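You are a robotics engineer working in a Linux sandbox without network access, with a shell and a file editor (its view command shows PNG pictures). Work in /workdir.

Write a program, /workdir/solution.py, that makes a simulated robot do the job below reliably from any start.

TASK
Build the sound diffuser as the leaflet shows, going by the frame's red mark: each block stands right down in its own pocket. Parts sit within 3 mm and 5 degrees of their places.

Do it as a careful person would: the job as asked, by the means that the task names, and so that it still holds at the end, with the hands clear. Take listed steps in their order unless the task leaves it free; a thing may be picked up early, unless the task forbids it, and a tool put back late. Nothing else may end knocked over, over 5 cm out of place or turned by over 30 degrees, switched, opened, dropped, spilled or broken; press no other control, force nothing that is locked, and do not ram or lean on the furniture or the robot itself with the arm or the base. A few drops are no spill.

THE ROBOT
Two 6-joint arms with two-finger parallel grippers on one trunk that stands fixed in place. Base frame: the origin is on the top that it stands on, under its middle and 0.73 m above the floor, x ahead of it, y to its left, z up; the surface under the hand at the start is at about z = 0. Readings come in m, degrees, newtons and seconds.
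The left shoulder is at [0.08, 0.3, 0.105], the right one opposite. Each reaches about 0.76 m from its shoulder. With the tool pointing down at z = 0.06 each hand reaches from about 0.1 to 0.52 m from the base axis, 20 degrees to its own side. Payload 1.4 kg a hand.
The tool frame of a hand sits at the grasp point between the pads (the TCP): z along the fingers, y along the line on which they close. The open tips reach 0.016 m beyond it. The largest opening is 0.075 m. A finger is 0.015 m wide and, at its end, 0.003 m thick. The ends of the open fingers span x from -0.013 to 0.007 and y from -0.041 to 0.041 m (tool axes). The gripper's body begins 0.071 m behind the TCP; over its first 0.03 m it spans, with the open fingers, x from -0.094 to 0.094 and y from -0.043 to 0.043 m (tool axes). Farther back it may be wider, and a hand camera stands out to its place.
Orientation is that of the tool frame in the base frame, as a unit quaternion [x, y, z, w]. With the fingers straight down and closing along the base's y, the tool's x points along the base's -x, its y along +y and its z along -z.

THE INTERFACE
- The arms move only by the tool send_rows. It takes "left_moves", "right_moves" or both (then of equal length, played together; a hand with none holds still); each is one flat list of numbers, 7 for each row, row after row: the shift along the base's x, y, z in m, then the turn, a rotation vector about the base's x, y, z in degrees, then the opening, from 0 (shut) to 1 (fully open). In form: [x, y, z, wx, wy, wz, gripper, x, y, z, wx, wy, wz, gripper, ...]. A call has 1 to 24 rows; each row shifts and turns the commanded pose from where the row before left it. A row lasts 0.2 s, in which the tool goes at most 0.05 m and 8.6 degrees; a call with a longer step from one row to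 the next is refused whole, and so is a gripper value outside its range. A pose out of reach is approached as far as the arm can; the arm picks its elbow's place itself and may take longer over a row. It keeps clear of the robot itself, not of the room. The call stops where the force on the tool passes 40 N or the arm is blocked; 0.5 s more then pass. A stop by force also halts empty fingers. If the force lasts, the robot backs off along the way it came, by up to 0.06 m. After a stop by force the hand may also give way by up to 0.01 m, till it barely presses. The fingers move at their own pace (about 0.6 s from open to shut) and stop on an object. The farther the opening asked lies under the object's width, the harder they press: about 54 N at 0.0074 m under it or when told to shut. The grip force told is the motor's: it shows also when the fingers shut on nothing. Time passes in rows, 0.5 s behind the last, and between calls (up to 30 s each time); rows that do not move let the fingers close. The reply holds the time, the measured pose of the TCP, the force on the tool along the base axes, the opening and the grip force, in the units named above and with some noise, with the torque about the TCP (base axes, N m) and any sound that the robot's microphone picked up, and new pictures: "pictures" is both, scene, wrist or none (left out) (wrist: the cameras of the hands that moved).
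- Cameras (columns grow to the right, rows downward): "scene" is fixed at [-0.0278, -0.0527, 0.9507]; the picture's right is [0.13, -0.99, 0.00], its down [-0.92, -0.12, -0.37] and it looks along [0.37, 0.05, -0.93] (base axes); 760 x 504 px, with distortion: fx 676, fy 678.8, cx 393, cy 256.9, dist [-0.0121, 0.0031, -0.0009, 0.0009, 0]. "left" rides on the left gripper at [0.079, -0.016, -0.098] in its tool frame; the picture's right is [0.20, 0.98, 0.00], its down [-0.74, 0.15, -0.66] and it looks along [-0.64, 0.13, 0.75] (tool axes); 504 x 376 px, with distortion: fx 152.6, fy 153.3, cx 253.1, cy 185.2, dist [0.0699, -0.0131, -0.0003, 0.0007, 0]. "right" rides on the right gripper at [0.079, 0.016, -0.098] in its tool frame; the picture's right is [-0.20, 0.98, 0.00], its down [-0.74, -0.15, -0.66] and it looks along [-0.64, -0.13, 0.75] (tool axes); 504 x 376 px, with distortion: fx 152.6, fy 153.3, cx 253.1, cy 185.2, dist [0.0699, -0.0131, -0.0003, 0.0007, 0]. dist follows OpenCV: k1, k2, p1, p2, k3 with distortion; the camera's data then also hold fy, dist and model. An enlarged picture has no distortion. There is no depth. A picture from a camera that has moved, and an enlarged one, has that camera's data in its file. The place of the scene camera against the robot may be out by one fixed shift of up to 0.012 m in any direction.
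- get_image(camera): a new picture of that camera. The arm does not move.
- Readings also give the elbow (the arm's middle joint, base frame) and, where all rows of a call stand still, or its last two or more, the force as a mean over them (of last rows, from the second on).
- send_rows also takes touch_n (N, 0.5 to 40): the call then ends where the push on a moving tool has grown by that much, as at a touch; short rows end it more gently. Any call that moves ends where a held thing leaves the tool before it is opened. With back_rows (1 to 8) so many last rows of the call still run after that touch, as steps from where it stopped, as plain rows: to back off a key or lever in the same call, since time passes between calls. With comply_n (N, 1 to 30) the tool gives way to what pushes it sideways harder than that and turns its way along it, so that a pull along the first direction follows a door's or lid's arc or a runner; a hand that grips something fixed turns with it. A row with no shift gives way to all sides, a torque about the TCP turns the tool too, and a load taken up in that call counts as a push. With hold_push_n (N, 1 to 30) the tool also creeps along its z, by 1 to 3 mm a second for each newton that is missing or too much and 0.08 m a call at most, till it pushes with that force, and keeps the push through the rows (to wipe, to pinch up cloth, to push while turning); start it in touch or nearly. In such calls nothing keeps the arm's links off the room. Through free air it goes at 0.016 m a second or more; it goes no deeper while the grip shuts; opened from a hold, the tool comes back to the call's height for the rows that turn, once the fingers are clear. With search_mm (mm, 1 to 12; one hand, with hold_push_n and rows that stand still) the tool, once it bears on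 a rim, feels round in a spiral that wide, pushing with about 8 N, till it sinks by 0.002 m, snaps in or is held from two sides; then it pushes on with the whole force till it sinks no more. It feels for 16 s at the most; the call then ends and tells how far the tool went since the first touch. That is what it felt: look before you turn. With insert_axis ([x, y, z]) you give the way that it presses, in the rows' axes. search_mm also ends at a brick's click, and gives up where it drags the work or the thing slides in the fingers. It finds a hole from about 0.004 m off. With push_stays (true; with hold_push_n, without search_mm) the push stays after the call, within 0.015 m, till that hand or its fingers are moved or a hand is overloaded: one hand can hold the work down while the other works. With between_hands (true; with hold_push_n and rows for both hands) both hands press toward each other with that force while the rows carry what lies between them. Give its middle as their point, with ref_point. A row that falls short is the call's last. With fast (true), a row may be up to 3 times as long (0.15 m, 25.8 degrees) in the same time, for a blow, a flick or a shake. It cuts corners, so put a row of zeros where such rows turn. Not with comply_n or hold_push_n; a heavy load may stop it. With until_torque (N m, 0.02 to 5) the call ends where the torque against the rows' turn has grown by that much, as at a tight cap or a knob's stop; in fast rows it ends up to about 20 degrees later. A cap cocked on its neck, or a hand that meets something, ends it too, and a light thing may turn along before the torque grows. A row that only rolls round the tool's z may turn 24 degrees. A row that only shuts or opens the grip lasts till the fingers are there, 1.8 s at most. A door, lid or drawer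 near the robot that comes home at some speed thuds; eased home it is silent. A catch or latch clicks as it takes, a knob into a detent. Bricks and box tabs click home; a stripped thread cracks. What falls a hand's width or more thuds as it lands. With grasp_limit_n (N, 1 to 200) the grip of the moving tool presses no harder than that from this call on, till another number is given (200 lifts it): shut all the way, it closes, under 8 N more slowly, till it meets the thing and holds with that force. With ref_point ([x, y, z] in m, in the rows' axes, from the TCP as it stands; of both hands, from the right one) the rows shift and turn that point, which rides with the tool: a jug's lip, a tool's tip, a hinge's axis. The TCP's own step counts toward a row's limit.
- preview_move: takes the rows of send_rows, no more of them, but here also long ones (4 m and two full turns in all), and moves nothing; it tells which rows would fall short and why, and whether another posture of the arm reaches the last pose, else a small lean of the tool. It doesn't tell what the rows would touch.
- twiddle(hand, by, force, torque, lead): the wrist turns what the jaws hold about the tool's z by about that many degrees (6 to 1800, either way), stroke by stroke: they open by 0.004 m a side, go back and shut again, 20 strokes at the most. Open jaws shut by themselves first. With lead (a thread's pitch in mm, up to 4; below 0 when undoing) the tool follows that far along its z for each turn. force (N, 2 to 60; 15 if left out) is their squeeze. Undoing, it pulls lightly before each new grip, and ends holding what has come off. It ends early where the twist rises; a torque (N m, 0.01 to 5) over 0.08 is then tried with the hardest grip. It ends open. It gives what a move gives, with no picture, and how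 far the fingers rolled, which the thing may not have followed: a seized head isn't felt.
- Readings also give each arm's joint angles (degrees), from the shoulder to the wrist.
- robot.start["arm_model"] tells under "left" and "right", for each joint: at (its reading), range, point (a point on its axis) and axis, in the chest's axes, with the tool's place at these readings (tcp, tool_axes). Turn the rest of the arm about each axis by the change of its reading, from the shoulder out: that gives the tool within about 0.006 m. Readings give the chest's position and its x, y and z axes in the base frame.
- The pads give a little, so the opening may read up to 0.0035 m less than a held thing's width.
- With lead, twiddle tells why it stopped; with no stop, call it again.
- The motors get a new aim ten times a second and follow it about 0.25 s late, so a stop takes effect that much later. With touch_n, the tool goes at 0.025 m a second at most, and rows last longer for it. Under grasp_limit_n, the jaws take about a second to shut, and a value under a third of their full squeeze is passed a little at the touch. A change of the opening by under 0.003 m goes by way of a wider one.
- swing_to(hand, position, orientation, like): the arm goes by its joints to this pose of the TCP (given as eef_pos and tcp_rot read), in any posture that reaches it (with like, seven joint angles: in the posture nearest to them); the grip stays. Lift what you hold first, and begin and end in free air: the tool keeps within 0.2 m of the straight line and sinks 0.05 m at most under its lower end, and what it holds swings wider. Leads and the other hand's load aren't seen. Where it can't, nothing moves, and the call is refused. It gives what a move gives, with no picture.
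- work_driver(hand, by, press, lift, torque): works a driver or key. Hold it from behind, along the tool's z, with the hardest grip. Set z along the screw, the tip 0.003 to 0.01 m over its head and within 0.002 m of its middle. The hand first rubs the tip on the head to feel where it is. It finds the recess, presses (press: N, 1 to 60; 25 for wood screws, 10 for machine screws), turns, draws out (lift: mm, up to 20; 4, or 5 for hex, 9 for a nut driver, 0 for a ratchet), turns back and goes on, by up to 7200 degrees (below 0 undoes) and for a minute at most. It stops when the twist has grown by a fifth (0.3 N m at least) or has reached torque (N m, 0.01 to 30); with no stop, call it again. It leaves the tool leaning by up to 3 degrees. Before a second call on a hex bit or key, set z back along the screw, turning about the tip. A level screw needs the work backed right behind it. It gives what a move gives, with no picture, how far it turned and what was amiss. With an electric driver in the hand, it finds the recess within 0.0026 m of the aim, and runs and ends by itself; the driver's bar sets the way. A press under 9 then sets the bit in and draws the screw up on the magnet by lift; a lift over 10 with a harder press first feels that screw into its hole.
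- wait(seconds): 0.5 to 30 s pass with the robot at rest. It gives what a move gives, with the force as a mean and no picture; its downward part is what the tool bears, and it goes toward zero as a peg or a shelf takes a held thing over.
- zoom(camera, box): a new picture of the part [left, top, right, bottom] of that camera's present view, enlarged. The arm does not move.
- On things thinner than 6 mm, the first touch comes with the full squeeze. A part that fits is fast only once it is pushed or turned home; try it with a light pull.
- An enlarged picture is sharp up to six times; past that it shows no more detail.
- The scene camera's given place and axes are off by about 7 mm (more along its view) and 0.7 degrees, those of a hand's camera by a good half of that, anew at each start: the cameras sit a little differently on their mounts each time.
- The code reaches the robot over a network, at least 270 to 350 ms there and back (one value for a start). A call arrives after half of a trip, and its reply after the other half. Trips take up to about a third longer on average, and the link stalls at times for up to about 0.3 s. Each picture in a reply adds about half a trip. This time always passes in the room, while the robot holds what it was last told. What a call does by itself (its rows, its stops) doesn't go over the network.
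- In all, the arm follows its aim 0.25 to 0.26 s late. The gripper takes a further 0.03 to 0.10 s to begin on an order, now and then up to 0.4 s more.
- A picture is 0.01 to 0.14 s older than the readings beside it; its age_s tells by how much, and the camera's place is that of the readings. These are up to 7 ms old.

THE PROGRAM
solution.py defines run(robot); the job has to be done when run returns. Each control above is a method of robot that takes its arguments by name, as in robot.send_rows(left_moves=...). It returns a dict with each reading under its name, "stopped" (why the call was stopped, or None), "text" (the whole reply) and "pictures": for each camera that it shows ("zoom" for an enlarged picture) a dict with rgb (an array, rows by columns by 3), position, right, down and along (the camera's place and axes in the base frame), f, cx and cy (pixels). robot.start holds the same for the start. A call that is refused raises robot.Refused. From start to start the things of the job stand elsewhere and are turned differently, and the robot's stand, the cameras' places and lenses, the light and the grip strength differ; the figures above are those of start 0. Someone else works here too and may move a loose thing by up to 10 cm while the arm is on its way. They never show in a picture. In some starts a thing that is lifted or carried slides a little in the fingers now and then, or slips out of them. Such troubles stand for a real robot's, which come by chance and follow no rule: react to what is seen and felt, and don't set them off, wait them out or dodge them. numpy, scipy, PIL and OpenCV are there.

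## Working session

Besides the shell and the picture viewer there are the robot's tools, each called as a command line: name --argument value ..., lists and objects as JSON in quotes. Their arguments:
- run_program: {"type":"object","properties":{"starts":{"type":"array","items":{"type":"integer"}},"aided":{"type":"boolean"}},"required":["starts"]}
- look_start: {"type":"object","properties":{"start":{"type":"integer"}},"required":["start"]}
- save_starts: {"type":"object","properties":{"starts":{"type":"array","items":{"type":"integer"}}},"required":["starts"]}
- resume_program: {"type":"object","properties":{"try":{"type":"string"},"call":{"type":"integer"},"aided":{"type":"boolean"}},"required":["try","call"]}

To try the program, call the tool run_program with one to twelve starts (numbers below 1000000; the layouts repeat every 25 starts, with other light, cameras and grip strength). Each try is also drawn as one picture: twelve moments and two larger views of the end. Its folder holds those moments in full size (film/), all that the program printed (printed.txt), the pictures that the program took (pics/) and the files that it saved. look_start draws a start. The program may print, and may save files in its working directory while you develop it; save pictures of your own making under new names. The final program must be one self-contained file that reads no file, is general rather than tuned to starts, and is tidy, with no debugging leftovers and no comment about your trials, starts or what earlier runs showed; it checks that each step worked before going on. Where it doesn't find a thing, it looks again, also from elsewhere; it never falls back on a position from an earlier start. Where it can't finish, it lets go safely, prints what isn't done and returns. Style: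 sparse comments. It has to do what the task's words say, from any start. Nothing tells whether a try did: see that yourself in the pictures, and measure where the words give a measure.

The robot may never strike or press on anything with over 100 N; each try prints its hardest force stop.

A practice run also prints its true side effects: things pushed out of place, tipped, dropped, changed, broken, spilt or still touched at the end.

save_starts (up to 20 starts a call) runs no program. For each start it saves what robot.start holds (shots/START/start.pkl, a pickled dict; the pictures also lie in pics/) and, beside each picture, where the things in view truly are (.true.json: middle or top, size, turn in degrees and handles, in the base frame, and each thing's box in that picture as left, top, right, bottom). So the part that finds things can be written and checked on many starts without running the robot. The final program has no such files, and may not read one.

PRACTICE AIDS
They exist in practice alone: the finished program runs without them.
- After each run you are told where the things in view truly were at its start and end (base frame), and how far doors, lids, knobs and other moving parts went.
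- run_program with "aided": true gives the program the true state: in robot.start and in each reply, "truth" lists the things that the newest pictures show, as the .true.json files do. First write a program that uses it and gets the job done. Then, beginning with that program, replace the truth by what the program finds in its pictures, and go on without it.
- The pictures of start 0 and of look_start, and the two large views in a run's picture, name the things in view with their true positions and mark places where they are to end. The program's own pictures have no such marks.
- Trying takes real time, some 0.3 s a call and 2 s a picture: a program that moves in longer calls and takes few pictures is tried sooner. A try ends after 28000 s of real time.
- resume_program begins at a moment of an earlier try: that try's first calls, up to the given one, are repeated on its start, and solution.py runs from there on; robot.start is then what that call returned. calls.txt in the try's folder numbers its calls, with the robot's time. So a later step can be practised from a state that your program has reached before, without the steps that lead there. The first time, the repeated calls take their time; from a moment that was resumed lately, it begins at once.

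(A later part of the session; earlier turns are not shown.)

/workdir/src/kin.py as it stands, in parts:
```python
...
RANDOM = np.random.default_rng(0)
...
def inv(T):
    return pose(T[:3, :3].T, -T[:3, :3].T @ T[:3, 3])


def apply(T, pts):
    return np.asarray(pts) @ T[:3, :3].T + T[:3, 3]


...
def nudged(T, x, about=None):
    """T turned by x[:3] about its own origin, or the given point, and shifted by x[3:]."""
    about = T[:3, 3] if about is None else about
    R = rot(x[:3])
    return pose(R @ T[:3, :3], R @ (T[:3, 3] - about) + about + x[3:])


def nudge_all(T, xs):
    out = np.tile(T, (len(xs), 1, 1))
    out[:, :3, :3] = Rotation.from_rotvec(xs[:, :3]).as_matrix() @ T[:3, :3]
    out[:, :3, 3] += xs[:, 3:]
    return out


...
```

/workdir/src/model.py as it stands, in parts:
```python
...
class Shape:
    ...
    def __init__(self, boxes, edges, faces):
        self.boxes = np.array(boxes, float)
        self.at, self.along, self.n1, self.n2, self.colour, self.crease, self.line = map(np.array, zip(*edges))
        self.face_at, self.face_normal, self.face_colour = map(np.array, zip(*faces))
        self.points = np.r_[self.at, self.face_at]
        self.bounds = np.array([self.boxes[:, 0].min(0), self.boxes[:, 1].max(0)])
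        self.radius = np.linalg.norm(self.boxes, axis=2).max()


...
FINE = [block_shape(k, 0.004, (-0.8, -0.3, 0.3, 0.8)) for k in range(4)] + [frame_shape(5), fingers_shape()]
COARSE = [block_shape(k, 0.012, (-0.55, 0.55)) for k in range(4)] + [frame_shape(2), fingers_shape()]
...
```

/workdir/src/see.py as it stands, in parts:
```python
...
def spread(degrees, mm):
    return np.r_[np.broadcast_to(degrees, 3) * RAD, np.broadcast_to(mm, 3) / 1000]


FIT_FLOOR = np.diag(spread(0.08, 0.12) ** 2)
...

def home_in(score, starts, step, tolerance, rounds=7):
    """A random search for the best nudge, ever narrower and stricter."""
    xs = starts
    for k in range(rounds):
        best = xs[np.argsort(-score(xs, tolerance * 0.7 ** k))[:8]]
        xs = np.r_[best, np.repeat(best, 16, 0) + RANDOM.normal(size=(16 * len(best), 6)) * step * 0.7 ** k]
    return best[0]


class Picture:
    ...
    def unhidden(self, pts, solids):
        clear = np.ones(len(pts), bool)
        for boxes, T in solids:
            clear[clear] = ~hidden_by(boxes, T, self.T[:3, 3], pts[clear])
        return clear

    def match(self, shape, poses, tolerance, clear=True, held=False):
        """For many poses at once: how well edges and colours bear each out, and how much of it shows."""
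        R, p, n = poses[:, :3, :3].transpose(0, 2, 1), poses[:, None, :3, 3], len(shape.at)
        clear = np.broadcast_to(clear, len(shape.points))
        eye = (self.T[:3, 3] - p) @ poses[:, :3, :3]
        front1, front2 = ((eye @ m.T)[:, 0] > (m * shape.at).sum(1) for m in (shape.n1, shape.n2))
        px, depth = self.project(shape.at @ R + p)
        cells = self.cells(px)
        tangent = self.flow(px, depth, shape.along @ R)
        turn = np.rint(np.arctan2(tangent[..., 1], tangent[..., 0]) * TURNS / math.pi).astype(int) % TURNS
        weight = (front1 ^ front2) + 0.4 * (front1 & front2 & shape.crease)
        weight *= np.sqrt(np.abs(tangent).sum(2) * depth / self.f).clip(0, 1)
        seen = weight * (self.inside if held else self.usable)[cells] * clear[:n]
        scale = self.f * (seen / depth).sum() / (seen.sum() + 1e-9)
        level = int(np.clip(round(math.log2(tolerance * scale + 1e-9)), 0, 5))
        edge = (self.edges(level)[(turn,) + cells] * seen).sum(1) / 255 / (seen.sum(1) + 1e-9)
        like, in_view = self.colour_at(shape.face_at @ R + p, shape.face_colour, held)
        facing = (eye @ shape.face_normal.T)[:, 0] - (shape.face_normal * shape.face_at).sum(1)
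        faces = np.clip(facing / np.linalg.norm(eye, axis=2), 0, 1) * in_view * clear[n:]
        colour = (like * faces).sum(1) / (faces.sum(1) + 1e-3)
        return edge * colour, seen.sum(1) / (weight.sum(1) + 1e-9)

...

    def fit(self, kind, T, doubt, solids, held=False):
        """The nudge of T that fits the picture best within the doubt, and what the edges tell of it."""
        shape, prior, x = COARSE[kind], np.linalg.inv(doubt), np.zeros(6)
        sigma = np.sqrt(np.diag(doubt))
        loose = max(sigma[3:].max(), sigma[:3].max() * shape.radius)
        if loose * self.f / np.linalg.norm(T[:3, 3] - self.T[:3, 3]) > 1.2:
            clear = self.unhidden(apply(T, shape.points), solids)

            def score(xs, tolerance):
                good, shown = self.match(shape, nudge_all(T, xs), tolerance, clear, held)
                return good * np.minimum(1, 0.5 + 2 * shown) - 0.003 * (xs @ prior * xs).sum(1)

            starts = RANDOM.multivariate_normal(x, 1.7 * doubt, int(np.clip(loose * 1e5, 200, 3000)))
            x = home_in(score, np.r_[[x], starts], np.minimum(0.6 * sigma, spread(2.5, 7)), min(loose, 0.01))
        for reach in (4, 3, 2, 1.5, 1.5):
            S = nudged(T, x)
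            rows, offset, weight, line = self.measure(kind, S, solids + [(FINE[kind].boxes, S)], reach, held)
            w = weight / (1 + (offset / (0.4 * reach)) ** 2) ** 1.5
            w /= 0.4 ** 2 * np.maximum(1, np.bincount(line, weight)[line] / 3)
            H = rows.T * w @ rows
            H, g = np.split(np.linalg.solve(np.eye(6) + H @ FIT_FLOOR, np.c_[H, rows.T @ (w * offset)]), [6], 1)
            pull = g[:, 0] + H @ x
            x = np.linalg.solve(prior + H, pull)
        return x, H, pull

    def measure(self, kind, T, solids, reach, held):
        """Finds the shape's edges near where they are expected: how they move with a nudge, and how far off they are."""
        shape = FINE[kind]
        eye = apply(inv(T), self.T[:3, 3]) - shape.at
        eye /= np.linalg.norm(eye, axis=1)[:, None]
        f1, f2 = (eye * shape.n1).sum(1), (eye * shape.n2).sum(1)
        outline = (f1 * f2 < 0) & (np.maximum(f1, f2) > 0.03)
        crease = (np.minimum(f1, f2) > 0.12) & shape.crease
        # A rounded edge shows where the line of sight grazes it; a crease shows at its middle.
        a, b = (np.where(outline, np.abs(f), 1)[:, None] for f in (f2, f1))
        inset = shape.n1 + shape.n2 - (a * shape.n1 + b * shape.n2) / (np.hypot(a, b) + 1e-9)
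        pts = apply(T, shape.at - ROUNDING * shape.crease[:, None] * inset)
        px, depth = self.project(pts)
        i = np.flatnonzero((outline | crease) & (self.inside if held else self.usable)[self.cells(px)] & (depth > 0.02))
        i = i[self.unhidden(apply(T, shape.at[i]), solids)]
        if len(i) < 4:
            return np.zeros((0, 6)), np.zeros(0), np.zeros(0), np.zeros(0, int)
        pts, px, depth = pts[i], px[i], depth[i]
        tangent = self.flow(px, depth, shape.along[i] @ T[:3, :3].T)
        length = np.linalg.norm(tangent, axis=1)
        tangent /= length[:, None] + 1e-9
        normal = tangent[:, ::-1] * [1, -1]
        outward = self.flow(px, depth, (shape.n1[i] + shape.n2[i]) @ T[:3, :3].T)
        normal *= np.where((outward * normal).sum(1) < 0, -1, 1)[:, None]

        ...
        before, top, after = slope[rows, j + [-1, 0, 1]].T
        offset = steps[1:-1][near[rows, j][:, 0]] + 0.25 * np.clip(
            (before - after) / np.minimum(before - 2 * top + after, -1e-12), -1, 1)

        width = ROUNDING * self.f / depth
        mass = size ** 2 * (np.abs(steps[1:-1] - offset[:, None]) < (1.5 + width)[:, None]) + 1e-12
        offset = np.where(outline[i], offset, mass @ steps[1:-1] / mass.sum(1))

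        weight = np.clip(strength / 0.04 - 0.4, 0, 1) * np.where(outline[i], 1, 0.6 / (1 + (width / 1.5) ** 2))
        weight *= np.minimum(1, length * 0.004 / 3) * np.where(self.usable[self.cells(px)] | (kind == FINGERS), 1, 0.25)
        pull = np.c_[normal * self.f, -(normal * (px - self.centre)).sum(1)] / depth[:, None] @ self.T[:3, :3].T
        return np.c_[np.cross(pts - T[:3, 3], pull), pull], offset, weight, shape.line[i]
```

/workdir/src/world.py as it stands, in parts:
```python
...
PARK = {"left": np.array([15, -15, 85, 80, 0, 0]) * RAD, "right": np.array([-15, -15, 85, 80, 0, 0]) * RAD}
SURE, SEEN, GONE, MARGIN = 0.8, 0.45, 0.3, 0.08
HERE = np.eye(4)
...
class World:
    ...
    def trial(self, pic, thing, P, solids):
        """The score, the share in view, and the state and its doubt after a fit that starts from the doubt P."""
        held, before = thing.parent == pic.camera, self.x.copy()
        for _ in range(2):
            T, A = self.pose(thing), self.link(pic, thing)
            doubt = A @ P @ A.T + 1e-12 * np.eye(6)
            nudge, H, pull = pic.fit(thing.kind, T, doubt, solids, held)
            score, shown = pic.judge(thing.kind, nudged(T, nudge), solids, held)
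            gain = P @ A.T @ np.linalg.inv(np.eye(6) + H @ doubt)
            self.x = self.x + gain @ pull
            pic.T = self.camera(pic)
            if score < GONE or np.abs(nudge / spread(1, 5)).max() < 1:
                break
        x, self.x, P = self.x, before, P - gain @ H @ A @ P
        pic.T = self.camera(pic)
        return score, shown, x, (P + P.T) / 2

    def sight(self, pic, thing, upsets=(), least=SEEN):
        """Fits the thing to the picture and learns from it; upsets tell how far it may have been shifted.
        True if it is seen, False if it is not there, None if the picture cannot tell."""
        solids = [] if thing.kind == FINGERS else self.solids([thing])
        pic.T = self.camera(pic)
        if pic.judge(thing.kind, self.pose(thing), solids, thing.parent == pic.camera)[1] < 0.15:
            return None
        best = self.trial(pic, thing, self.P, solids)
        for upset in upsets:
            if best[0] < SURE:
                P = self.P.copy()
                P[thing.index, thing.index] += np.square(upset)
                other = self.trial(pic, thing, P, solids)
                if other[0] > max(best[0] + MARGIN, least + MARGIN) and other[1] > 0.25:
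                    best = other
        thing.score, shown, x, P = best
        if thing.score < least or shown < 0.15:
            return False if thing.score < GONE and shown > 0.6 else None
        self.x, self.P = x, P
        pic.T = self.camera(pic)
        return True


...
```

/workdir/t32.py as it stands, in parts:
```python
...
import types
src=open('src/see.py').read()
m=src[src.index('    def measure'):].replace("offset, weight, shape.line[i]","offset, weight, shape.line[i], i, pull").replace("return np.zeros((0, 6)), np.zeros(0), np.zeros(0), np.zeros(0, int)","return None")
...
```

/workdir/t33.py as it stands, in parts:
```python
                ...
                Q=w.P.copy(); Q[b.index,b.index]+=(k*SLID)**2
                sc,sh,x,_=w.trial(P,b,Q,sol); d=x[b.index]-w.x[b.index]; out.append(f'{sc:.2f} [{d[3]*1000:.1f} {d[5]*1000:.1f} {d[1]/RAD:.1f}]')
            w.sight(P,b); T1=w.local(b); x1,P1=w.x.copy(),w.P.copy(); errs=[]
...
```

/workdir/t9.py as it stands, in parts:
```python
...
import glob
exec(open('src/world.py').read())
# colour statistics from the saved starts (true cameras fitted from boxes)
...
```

View /workdir/m.png

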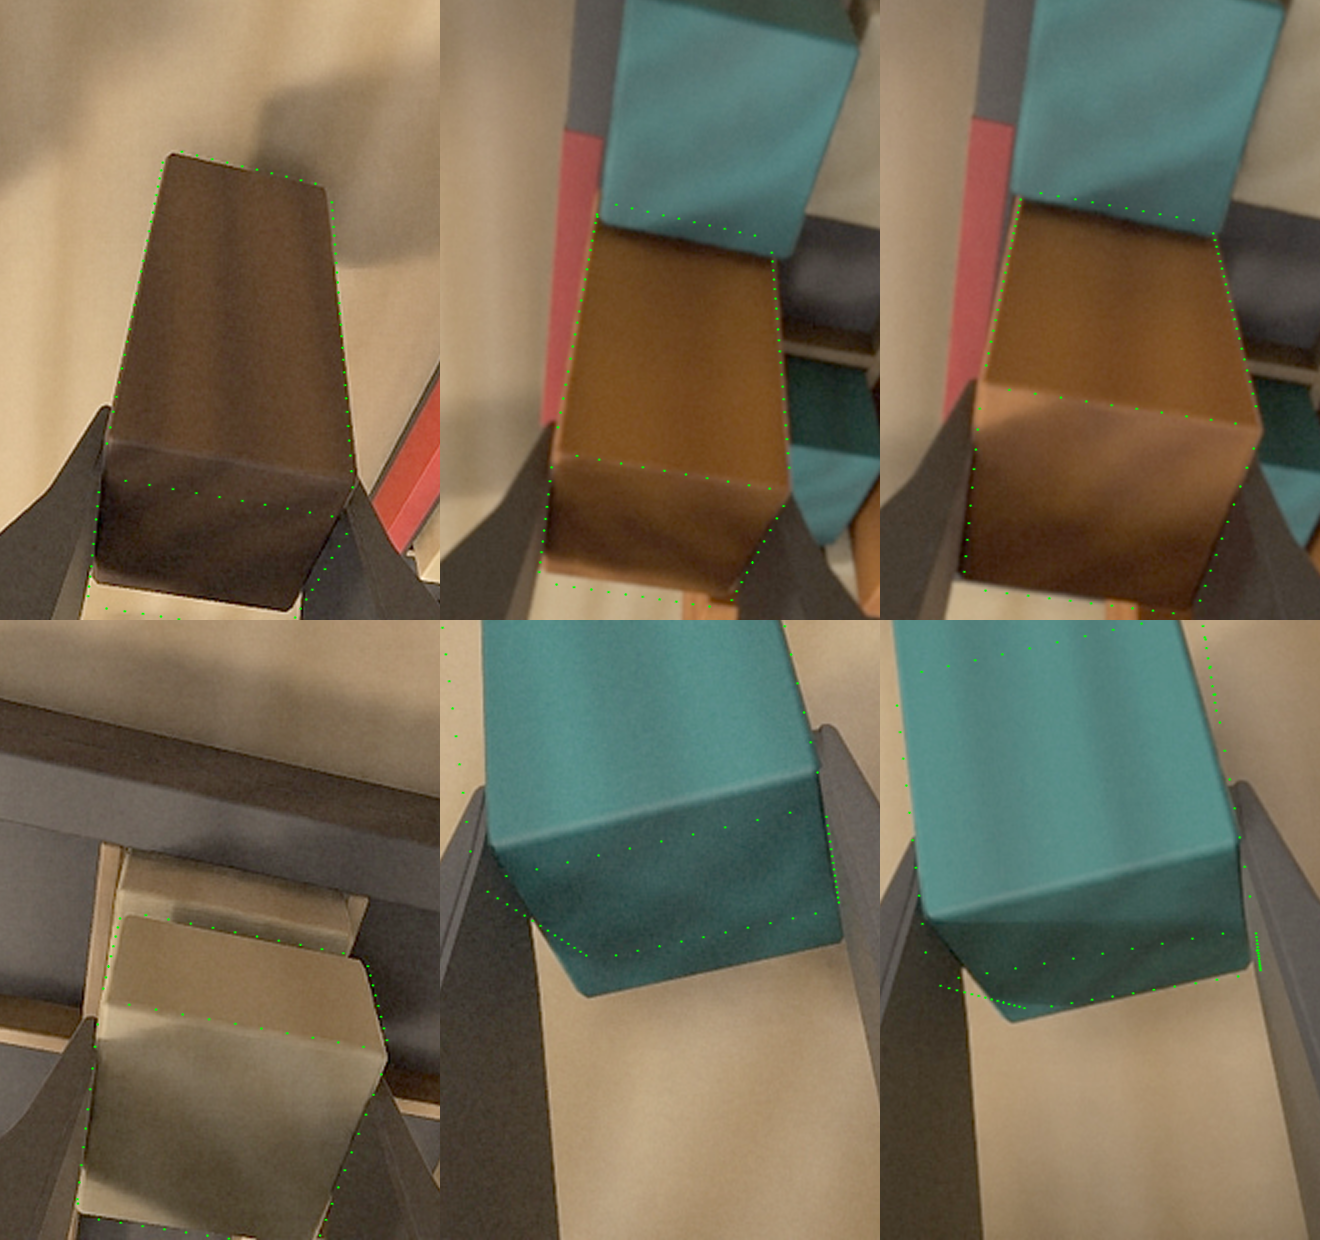

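```bash
cd /workdir && python3 - <<'EOF'
s=open('src/model.py').read()
s=s.replace('''        self.points = np.r_[self.at, self.face_at]
''','''        self.points = np.r_[self.at, self.face_at]
        self.share = 1 / np.bincount(self.line)[self.line]
''')
open('src/model.py','w').write(s)
s=open('src/see.py').read()
s=s.replace('''def home_in(score, starts, step, tolerance, rounds=7):
    """A random search for the best nudge, ever narrower and stricter."""
    xs = starts
    for k in range(rounds):
        best = xs[np.argsort(-score(xs, tolerance * 0.7 ** k))[:8]]
        xs = np.r_[best, np.repeat(best, 16, 0) + RANDOM.normal(size=(16 * len(best), 6)) * step * 0.7 ** k]
    return best[0]
''','''def home_in(score, starts, step, tolerance, rounds=7):
    """A random search for the best nudges, ever narrower and stricter."""
    xs = starts
    for k in range(rounds):
        best = xs[np.argsort(-score(xs, tolerance * 0.7 ** k))[:8]]
        xs = np.r_[best, np.repeat(best, 16, 0) + RANDOM.normal(size=(16 * len(best), 6)) * step * 0.7 ** k]
    return best[0]
''')
s=s.replace("weight = (front1 ^ front2) + 0.4 * (front1 & front2 & shape.crease)\n","weight = ((front1 ^ front2) + 0.4 * (front1 & front2 & shape.crease)) * shape.share\n")
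a=s.index("    def fit(self"); b=s.index("    def measure")
s=s[:a]+'''    def fit(self, kind, T, doubt, solids, held=False):
        """How well the edges agree, the nudge of T that fits best within the doubt, and what they tell of it."""
        shape, prior, starts = COARSE[kind], np.linalg.inv(doubt), [np.zeros(6)]
        sigma = np.sqrt(np.diag(doubt))
        loose = max(sigma[3:].max(), sigma[:3].max() * shape.radius)
        if loose * self.f / np.linalg.norm(T[:3, 3] - self.T[:3, 3]) > 1.2:
            clear = self.unhidden(apply(T, shape.points), solids)

            def score(xs, tolerance):
                good, shown = self.match(shape, nudge_all(T, xs), tolerance, clear, held)
                return good * np.minimum(1, 0.5 + 2 * shown) - 0.003 * (xs @ prior * xs).sum(1)

            for _ in range(3 if held else 1):
                xs = RANDOM.multivariate_normal(starts[0], 1.7 * doubt, int(np.clip(loose * 1e5, 200, 3000)))
                starts.append(home_in(score, xs, np.minimum(0.6 * sigma, spread(2.5, 7)), min(loose, 0.01)))
        return max((self.settle(kind, T, x, prior, solids, held) for x in starts), key=lambda fit: fit[0])

    def settle(self, kind, T, x, prior, solids, held):
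        for reach in (8, 6) * held + (4, 3, 2, 1.5, 1.5):
            S = nudged(T, x)
            rows, offset, found, due, line = self.measure(kind, S, solids + [(FINE[kind].boxes, S)], reach, held)
            due = due / np.maximum(1, np.bincount(line, due * found)[line] / 3)
            w = found * due / (1 + (offset / (0.4 * reach)) ** 2) ** 1.5 / 0.4 ** 2
            H = rows.T * w @ rows
            H, g = np.split(np.linalg.solve(np.eye(6) + H @ FIT_FLOOR, np.c_[H, rows.T @ (w * offset)]), [6], 1)
            pull = g[:, 0] + H @ x
            x = np.linalg.solve(prior + H, pull)
        due = due / np.maximum(1, np.bincount(line, due)[line] / 3)
        agreement = (found * due) @ np.exp(-offset ** 2) / (due.sum() + 1)
        return agreement - 0.003 * x @ prior @ x, x, H, pull

'''+s[b:]
s=s.replace("return np.zeros((0, 6)), np.zeros(0), np.zeros(0), np.zeros(0, int)","return np.zeros((0, 6)), *np.zeros((3, 0)), np.zeros(0, int)")
s=s.replace('''        weight = np.clip(strength / 0.04 - 0.4, 0, 1) * np.where(outline[i], 1, 0.6 / (1 + (width / 1.5) ** 2))
        weight *= np.minimum''','''        due = np.where(outline[i], 1, 0.6 / (1 + (width / 1.5) ** 2))
        due *= np.minimum''')
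s=s.replace("return np.c_[np.cross(pts - T[:3, 3], pull), pull], offset, weight, shape.line[i]","found = np.clip(strength / 0.04 - 0.4, 0, 1)\n        return np.c_[np.cross(pts - T[:3, 3], pull), pull], offset, found, due, shape.line[i]")
open('src/see.py','w').write(s)
s=open('src/world.py').read()
s=s.replace("nudge, H, pull = pic.fit(","agreement, nudge, H, pull = pic.fit(").replace("return score, shown, x, (P + P.T) / 2","return agreement, score, shown, x, (P + P.T) / 2")
s=s.replace("if other[0] > max(best[0] + MARGIN, least + MARGIN) and other[1] > 0.25:","if other[0] > best[0] + MARGIN and other[1] > max(least + MARGIN, best[1] - 0.02) and other[2] > 0.25:")
s=s.replace("thing.score, shown, x, P = best","_, thing.score, shown, x, P = best")
s=s.replace("SURE, SEEN, GONE, MARGIN = 0.8,","SURE, SEEN, GONE, MARGIN = 0.75,")
open('src/world.py','w').write(s)
s=open('t33.py').read()
s=s.replace("sc,sh,x,_=w.trial","ag,sc,sh,x,_=w.trial").replace("f'{sc:.2f} [","f'{ag:.2f}/{sc:.2f} [")
open('t33.py','w').write(s)
EOF
time python3 t33.py
```

```text
4 45 0 0.71/0.84 [-1.7 -0.0 -0.2] 0.71/0.84 [-1.7 -0.0 -0.2] 0.73/0.84 [-1.8 0.0 -0.1] | 0.2/0.2 0.1/0.3 0.3/0.4 0.1/0.2 0.1/0.2
4 67 0 0.78/0.89 [0.2 0.5 -0.3] 0.78/0.88 [0.2 0.5 -0.3] 0.77/0.88 [0.2 0.5 -0.3] | 0.2/0.1 0.2/0.1 0.1/0.2 0.2/0.0 0.2/0.0
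4 95 0 0.80/0.70 [-1.9 -1.5 -0.3] 0.70/0.70 [-1.6 -1.9 -0.6] 0.47/0.62 [-0.0 -0.1 5.8] | 0.1/0.5 0.1/0.5 0.1/0.7 0.4/0.6 0.0/0.1
4 113 0 0.79/0.66 [0.5 -0.1 -0.5] 0.79/0.66 [0.5 -0.1 -0.5] 0.79/0.66 [0.5 -0.1 -0.5] | 0.1/0.1 0.1/0.1 0.2/0.2 0.0/0.1 0.0/0.1
4 131 3 0.84/0.63 [-0.3 0.5 -0.1] 0.84/0.63 [-0.3 0.5 -0.0] 0.84/0.63 [-0.3 0.5 -0.0] | 0.1/0.1 0.1/0.1 0.2/0.2 0.1/0.1 0.9/0.4
5 38 0 0.82/0.88 [-1.5 -1.2 -0.2] 0.82/0.88 [-1.5 -1.3 -0.2] 0.83/0.88 [-1.5 -1.3 -0.2] | 0.1/0.1 0.0/0.1 0.1/0.1 0.1/0.1 0.1/0.1
5 83 0 0.76/0.90 [-1.9 -0.9 -0.6] 0.77/0.89 [-1.9 -0.9 -0.7] 0.78/0.89 [-1.9 -0.9 -0.8] | 0.1/0.2 0.1/0.3 0.1/0.1 0.1/0.3 0.1/0.2
5 653 1 0.84/0.91 [-2.4 0.2 -0.1] 0.84/0.91 [-2.5 0.2 -0.1] 0.85/0.91 [-2.5 0.3 -0.1] | 0.1/0.1 0.1/0.1 0.1/0.1 0.1/0.2 0.1/0.1
5 673 1 0.82/0.92 [-1.4 0.5 0.0] 0.84/0.92 [-1.4 0.5 0.0] 0.84/0.92 [-1.4 0.5 0.0] | 0.2/0.2 0.1/0.2 0.1/0.2 0.2/0.3 0.2/0.3
5 694 1 0.80/0.87 [-0.3 0.3 -0.0] 0.80/0.87 [-0.4 0.3 0.0] 0.81/0.87 [-0.4 0.4 0.1] | 0.1/0.1 0.2/0.3 0.4/0.5 0.4/1.7 0.1/0.3
5 730 1 0.81/0.87 [-0.5 0.1 0.1] 0.82/0.87 [-0.6 0.1 0.1] 0.82/0.87 [-0.6 0.1 0.1] | 0.1/0.2 0.0/0.1 0.1/0.0 0.0/0.0 0.0/0.0
8 40 0 0.83/0.83 [0.1 -0.9 -0.0] 0.83/0.83 [0.1 -1.0 -0.0] 0.83/0.83 [0.1 -1.0 -0.0] | 0.1/0.1 0.0/0.0 0.0/0.1 0.9/3.0 0.0/0.0
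8 108 0 0.75/0.90 [1.0 -0.0 -0.3] 0.75/0.90 [1.0 -0.0 -0.3] 0.75/0.90 [1.0 -0.0 -0.3] | 0.1/0.1 0.1/0.3 0.0/0.1 0.0/0.0 0.0/0.0
8 531 2 0.81/0.79 [0.3 0.5 0.2] 0.81/0.79 [0.3 0.5 0.2] 0.81/0.79 [0.3 0.5 0.2] | 0.1/0.0 0.1/0.1 0.0/0.0 0.0/0.1 0.0/0.0
8 624 1 0.84/0.89 [1.5 0.9 0.1] 0.84/0.89 [1.5 0.9 0.1] 0.83/0.89 [1.5 1.0 0.1] | 0.1/0.2 0.0/0.0 0.0/0.0 0.0/0.1 0.0/0.1
8 642 1 0.79/0.94 [1.4 0.2 0.4] 0.79/0.94 [1.4 0.2 0.4] 0.79/0.94 [1.4 0.2 0.4] | 0.0/0.0 0.1/0.0 0.1/0.2 0.0/0.0 0.0/0.0
8 686 1 0.81/0.88 [0.4 0.4 -0.0] 0.81/0.88 [0.4 0.5 -0.0] 0.81/0.88 [0.4 0.4 -0.0] | 0.0/0.1 0.0/0.0 0.0/0.0 0.0/0.0 0.1/0.2
8 711 1 0.77/0.89 [0.5 -0.4 -0.6] 0.77/0.89 [0.5 -0.4 -0.7] 0.77/0.89 [0.5 -0.4 -0.7] | 0.1/0.3 0.1/0.1 0.2/0.0 0.4/0.7 0.0/0.1
8 732 1 0.77/0.87 [-1.1 0.5 -0.1] 0.77/0.87 [-1.1 0.6 -0.0] 0.77/0.87 [-1.1 0.6 -0.1] | 0.1/0.1 0.1/0.0 0.1/0.2 0.1/0.1 0.1/0.1
8 762 1 0.70/0.89 [-0.7 1.1 0.3] 0.70/0.89 [-0.7 1.2 0.3] 0.70/0.89 [-0.7 1.2 0.3] | 0.1/0.0 0.1/0.1 0.1/0.1 0.1/0.1 0.1/0.1
8 786 1 0.82/0.88 [-1.2 0.7 0.6] 0.82/0.89 [-1.2 0.7 0.7] 0.82/0.89 [-1.2 0.8 0.8] | 0.1/0.2 0.1/0.3 0.1/0.3 0.2/0.4 0.2/0.4
8 808 1 0.72/0.90 [-0.5 1.4 0.5] 0.74/0.90 [-0.5 1.4 0.5] 0.74/0.89 [-0.6 1.5 0.5] | 0.1/0.1 0.2/0.1 0.1/0.1 0.0/0.1 0.1/0.1
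8 833 1 0.75/0.87 [0.1 0.9 0.6] 0.76/0.87 [0.1 0.9 0.6] 0.76/0.87 [0.1 1.0 0.6] | 0.1/0.1 0.1/0.1 0.1/0.2 0.1/0.1 0.1/0.2
8 852 1 0.26/0.44 [-2.3 -1.3 -1.4] 0.86/0.83 [2.3 12.6 -10.1] 0.86/0.83 [2.3 12.6 -10.1] | 14.7/11.7 14.5/11.6 14.5/11.6 14.7/11.7 14.7/11.7
8 868 1 0.77/0.89 [-0.2 1.2 0.2] 0.76/0.89 [-0.2 1.2 0.2] 0.77/0.89 [-0.2 1.3 0.2] | 0.1/0.1 0.0/0.1 0.0/0.1 0.1/0.1 0.1/0.1
8 895 1 0.70/0.90 [1.4 -2.2 0.2] 0.64/0.89 [1.5 -2.3 0.2] 0.64/0.89 [1.5 -2.4 0.1] | 0.2/0.1 0.4/0.3 0.4/0.2 0.6/0.8 0.5/0.8
8 924 1 0.39/0.61 [-6.3 2.3 -2.6] 0.50/0.69 [-1.3 12.7 -16.7] 0.58/0.69 [-1.6 12.8 -25.0] | 8.6/9.6 15.4/8.1 8.4/10.8 8.6/7.3 8.3/11.5
10 47 0 0.75/0.81 [0.7 -0.2 -0.5] 0.76/0.81 [0.8 -0.2 -0.6] 0.76/0.81 [0.8 -0.2 -0.6] | 0.2/0.2 0.1/0.2 0.1/0.4 0.0/0.1 0.0/0.1
10 79 0 0.76/0.86 [-1.2 1.1 0.1] 0.76/0.86 [-1.3 1.2 0.2] 0.76/0.86 [-1.3 1.3 0.1] | 0.2/0.2 0.1/0.1 0.1/0.1 0.1/0.1 0.1/0.1
10 413 1 0.76/0.90 [-0.9 0.3 0.2] 0.76/0.90 [-0.9 0.4 0.3] 0.76/0.90 [-0.9 0.4 0.3] | 0.1/0.1 0.1/0.1 0.1/0.2 0.0/0.1 0.0/0.1
10 454 1 0.82/0.93 [-0.5 0.4 -0.2] 0.82/0.93 [-0.6 0.4 -0.2] 0.82/0.93 [-0.6 0.4 -0.2] | 0.1/0.1 0.1/0.1 0.1/0.2 0.1/0.1 0.1/0.1
10 495 1 0.83/0.86 [-0.9 0.3 -0.0] 0.83/0.86 [-0.9 0.3 -0.0] 0.83/0.86 [-0.9 0.4 -0.0] | 0.1/0.1 0.1/0.1 0.0/0.1 0.1/0.1 0.0/0.1
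10 532 1 0.80/0.89 [-0.8 -0.4 0.3] 0.81/0.89 [-0.8 -0.4 0.3] 0.81/0.89 [-0.8 -0.4 0.3] | 0.1/0.1 0.0/0.0 0.1/0.0 0.0/0.0 0.0/0.0
10 554 1 0.77/0.88 [-0.7 0.2 0.5] 0.77/0.88 [-0.7 0.2 0.5] 0.77/0.88 [-0.7 0.2 0.5] | 0.1/0.2 0.1/0.1 0.1/0.0 0.1/0.1 0.0/0.0
10 585 1 0.79/0.89 [-1.6 0.2 0.0] 0.79/0.90 [-1.6 0.2 0.0] 0.79/0.90 [-1.6 0.2 0.0] | 0.1/0.1 0.1/0.1 0.0/0.1 0.1/0.1 0.1/0.1
10 614 1 0.72/0.91 [-0.7 1.0 0.9] 0.74/0.91 [-0.7 1.1 1.0] 0.74/0.91 [-0.7 1.1 1.1] | 0.2/0.6 0.1/0.3 0.1/0.3 0.2/0.4 0.2/0.4
10 651 1 0.79/0.90 [-0.6 0.8 0.2] 0.79/0.90 [-0.6 0.8 0.2] 0.79/0.90 [-0.6 0.8 0.2] | 0.0/0.0 0.0/0.0 0.0/0.1 0.0/0.0 0.0/0.0
10 680 1 0.72/0.91 [-1.3 1.2 0.1] 0.72/0.91 [-1.3 1.3 0.1] 0.74/0.91 [-1.4 1.3 0.2] | 0.2/0.1 0.0/0.1 0.1/0.1 0.1/0.1 0.1/0.1
10 727 1 0.69/0.87 [-0.9 0.6 0.8] 0.72/0.87 [-0.9 0.5 0.9] 0.70/0.87 [-0.9 0.6 0.9] | 0.2/0.1 0.3/0.9 0.2/0.4 0.1/0.3 0.2/0.4
10 756 1 0.77/0.90 [-0.7 0.8 0.3] 0.78/0.90 [-0.7 0.8 0.3] 0.78/0.90 [-0.8 0.8 0.4] | 0.0/0.1 0.0/0.0 0.0/0.0 0.0/0.1 0.0/0.1
10 777 1 0.39/0.64 [-3.5 0.7 -3.6] 0.38/0.52 [5.4 4.8 -10.6] 0.44/0.60 [0.2 8.8 -19.7] | 3.6/11.6 4.9/1.9 1.6/2.1 10.2/17.3 10.3/17.2
10 794 1 0.62/0.73 [-1.7 4.5 -6.4] 0.61/0.73 [-1.7 4.5 -6.4] 0.62/0.73 [-1.7 4.6 -6.4] | 0.1/0.1 0.1/0.1 2.0/2.5 0.0/0.0 0.0/0.1
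10 810 1 0.61/0.72 [-1.1 4.5 -6.2] 0.60/0.73 [-0.8 4.2 -6.9] 0.58/0.71 [-1.4 5.0 -5.5] | 0.1/0.0 0.0/0.1 0.3/0.4 0.1/0.1 0.2/0.4
10 826 2 0.77/0.84 [-1.4 -0.4 -0.2] 0.78/0.84 [-1.6 -0.2 -0.1] 0.77/0.84 [-1.7 -0.1 -0.0] | 0.1/0.1 0.7/0.8 0.0/0.0 0.2/0.1 0.1/0.1
10 845 2 0.77/0.90 [-0.1 -0.5 0.0] 0.77/0.90 [-0.1 -0.5 0.0] 0.78/0.90 [-0.1 -0.5 0.0] | 0.0/0.1 0.1/0.1 0.1/0.0 0.1/0.1 0.1/0.1
10 889 2 0.70/0.81 [-0.9 0.7 -0.3] 0.70/0.81 [-1.0 0.8 -0.3] 0.70/0.82 [-1.0 0.8 -0.3] | 0.1/0.0 0.3/0.1 0.4/0.2 7.4/8.3 7.4/8.3
10 929 2 0.76/0.90 [-0.1 -0.7 0.2] 0.76/0.90 [-0.1 -0.7 0.2] 0.77/0.90 [-0.1 -0.6 0.2] | 0.1/0.1 0.1/0.1 1.1/2.1 0.1/0.2 0.1/0.2
10 949 2 0.70/0.65 [3.4 2.0 4.8] 0.71/0.66 [3.4 2.0 4.9] 0.71/0.66 [3.4 2.0 4.9] | 0.6/0.3 0.2/0.4 0.6/0.2 1.2/1.3 0.3/0.6
10 969 2 0.73/0.52 [1.0 -0.5 -1.2] 0.73/0.53 [1.0 -0.5 -1.2] 0.72/0.53 [1.0 -0.5 -1.2] | 0.2/0.1 0.1/0.1 0.3/0.3 7.5/3.6 14.4/9.1?
real	2m6.943s
user	3m27.359s
sys	0m0.402s
```

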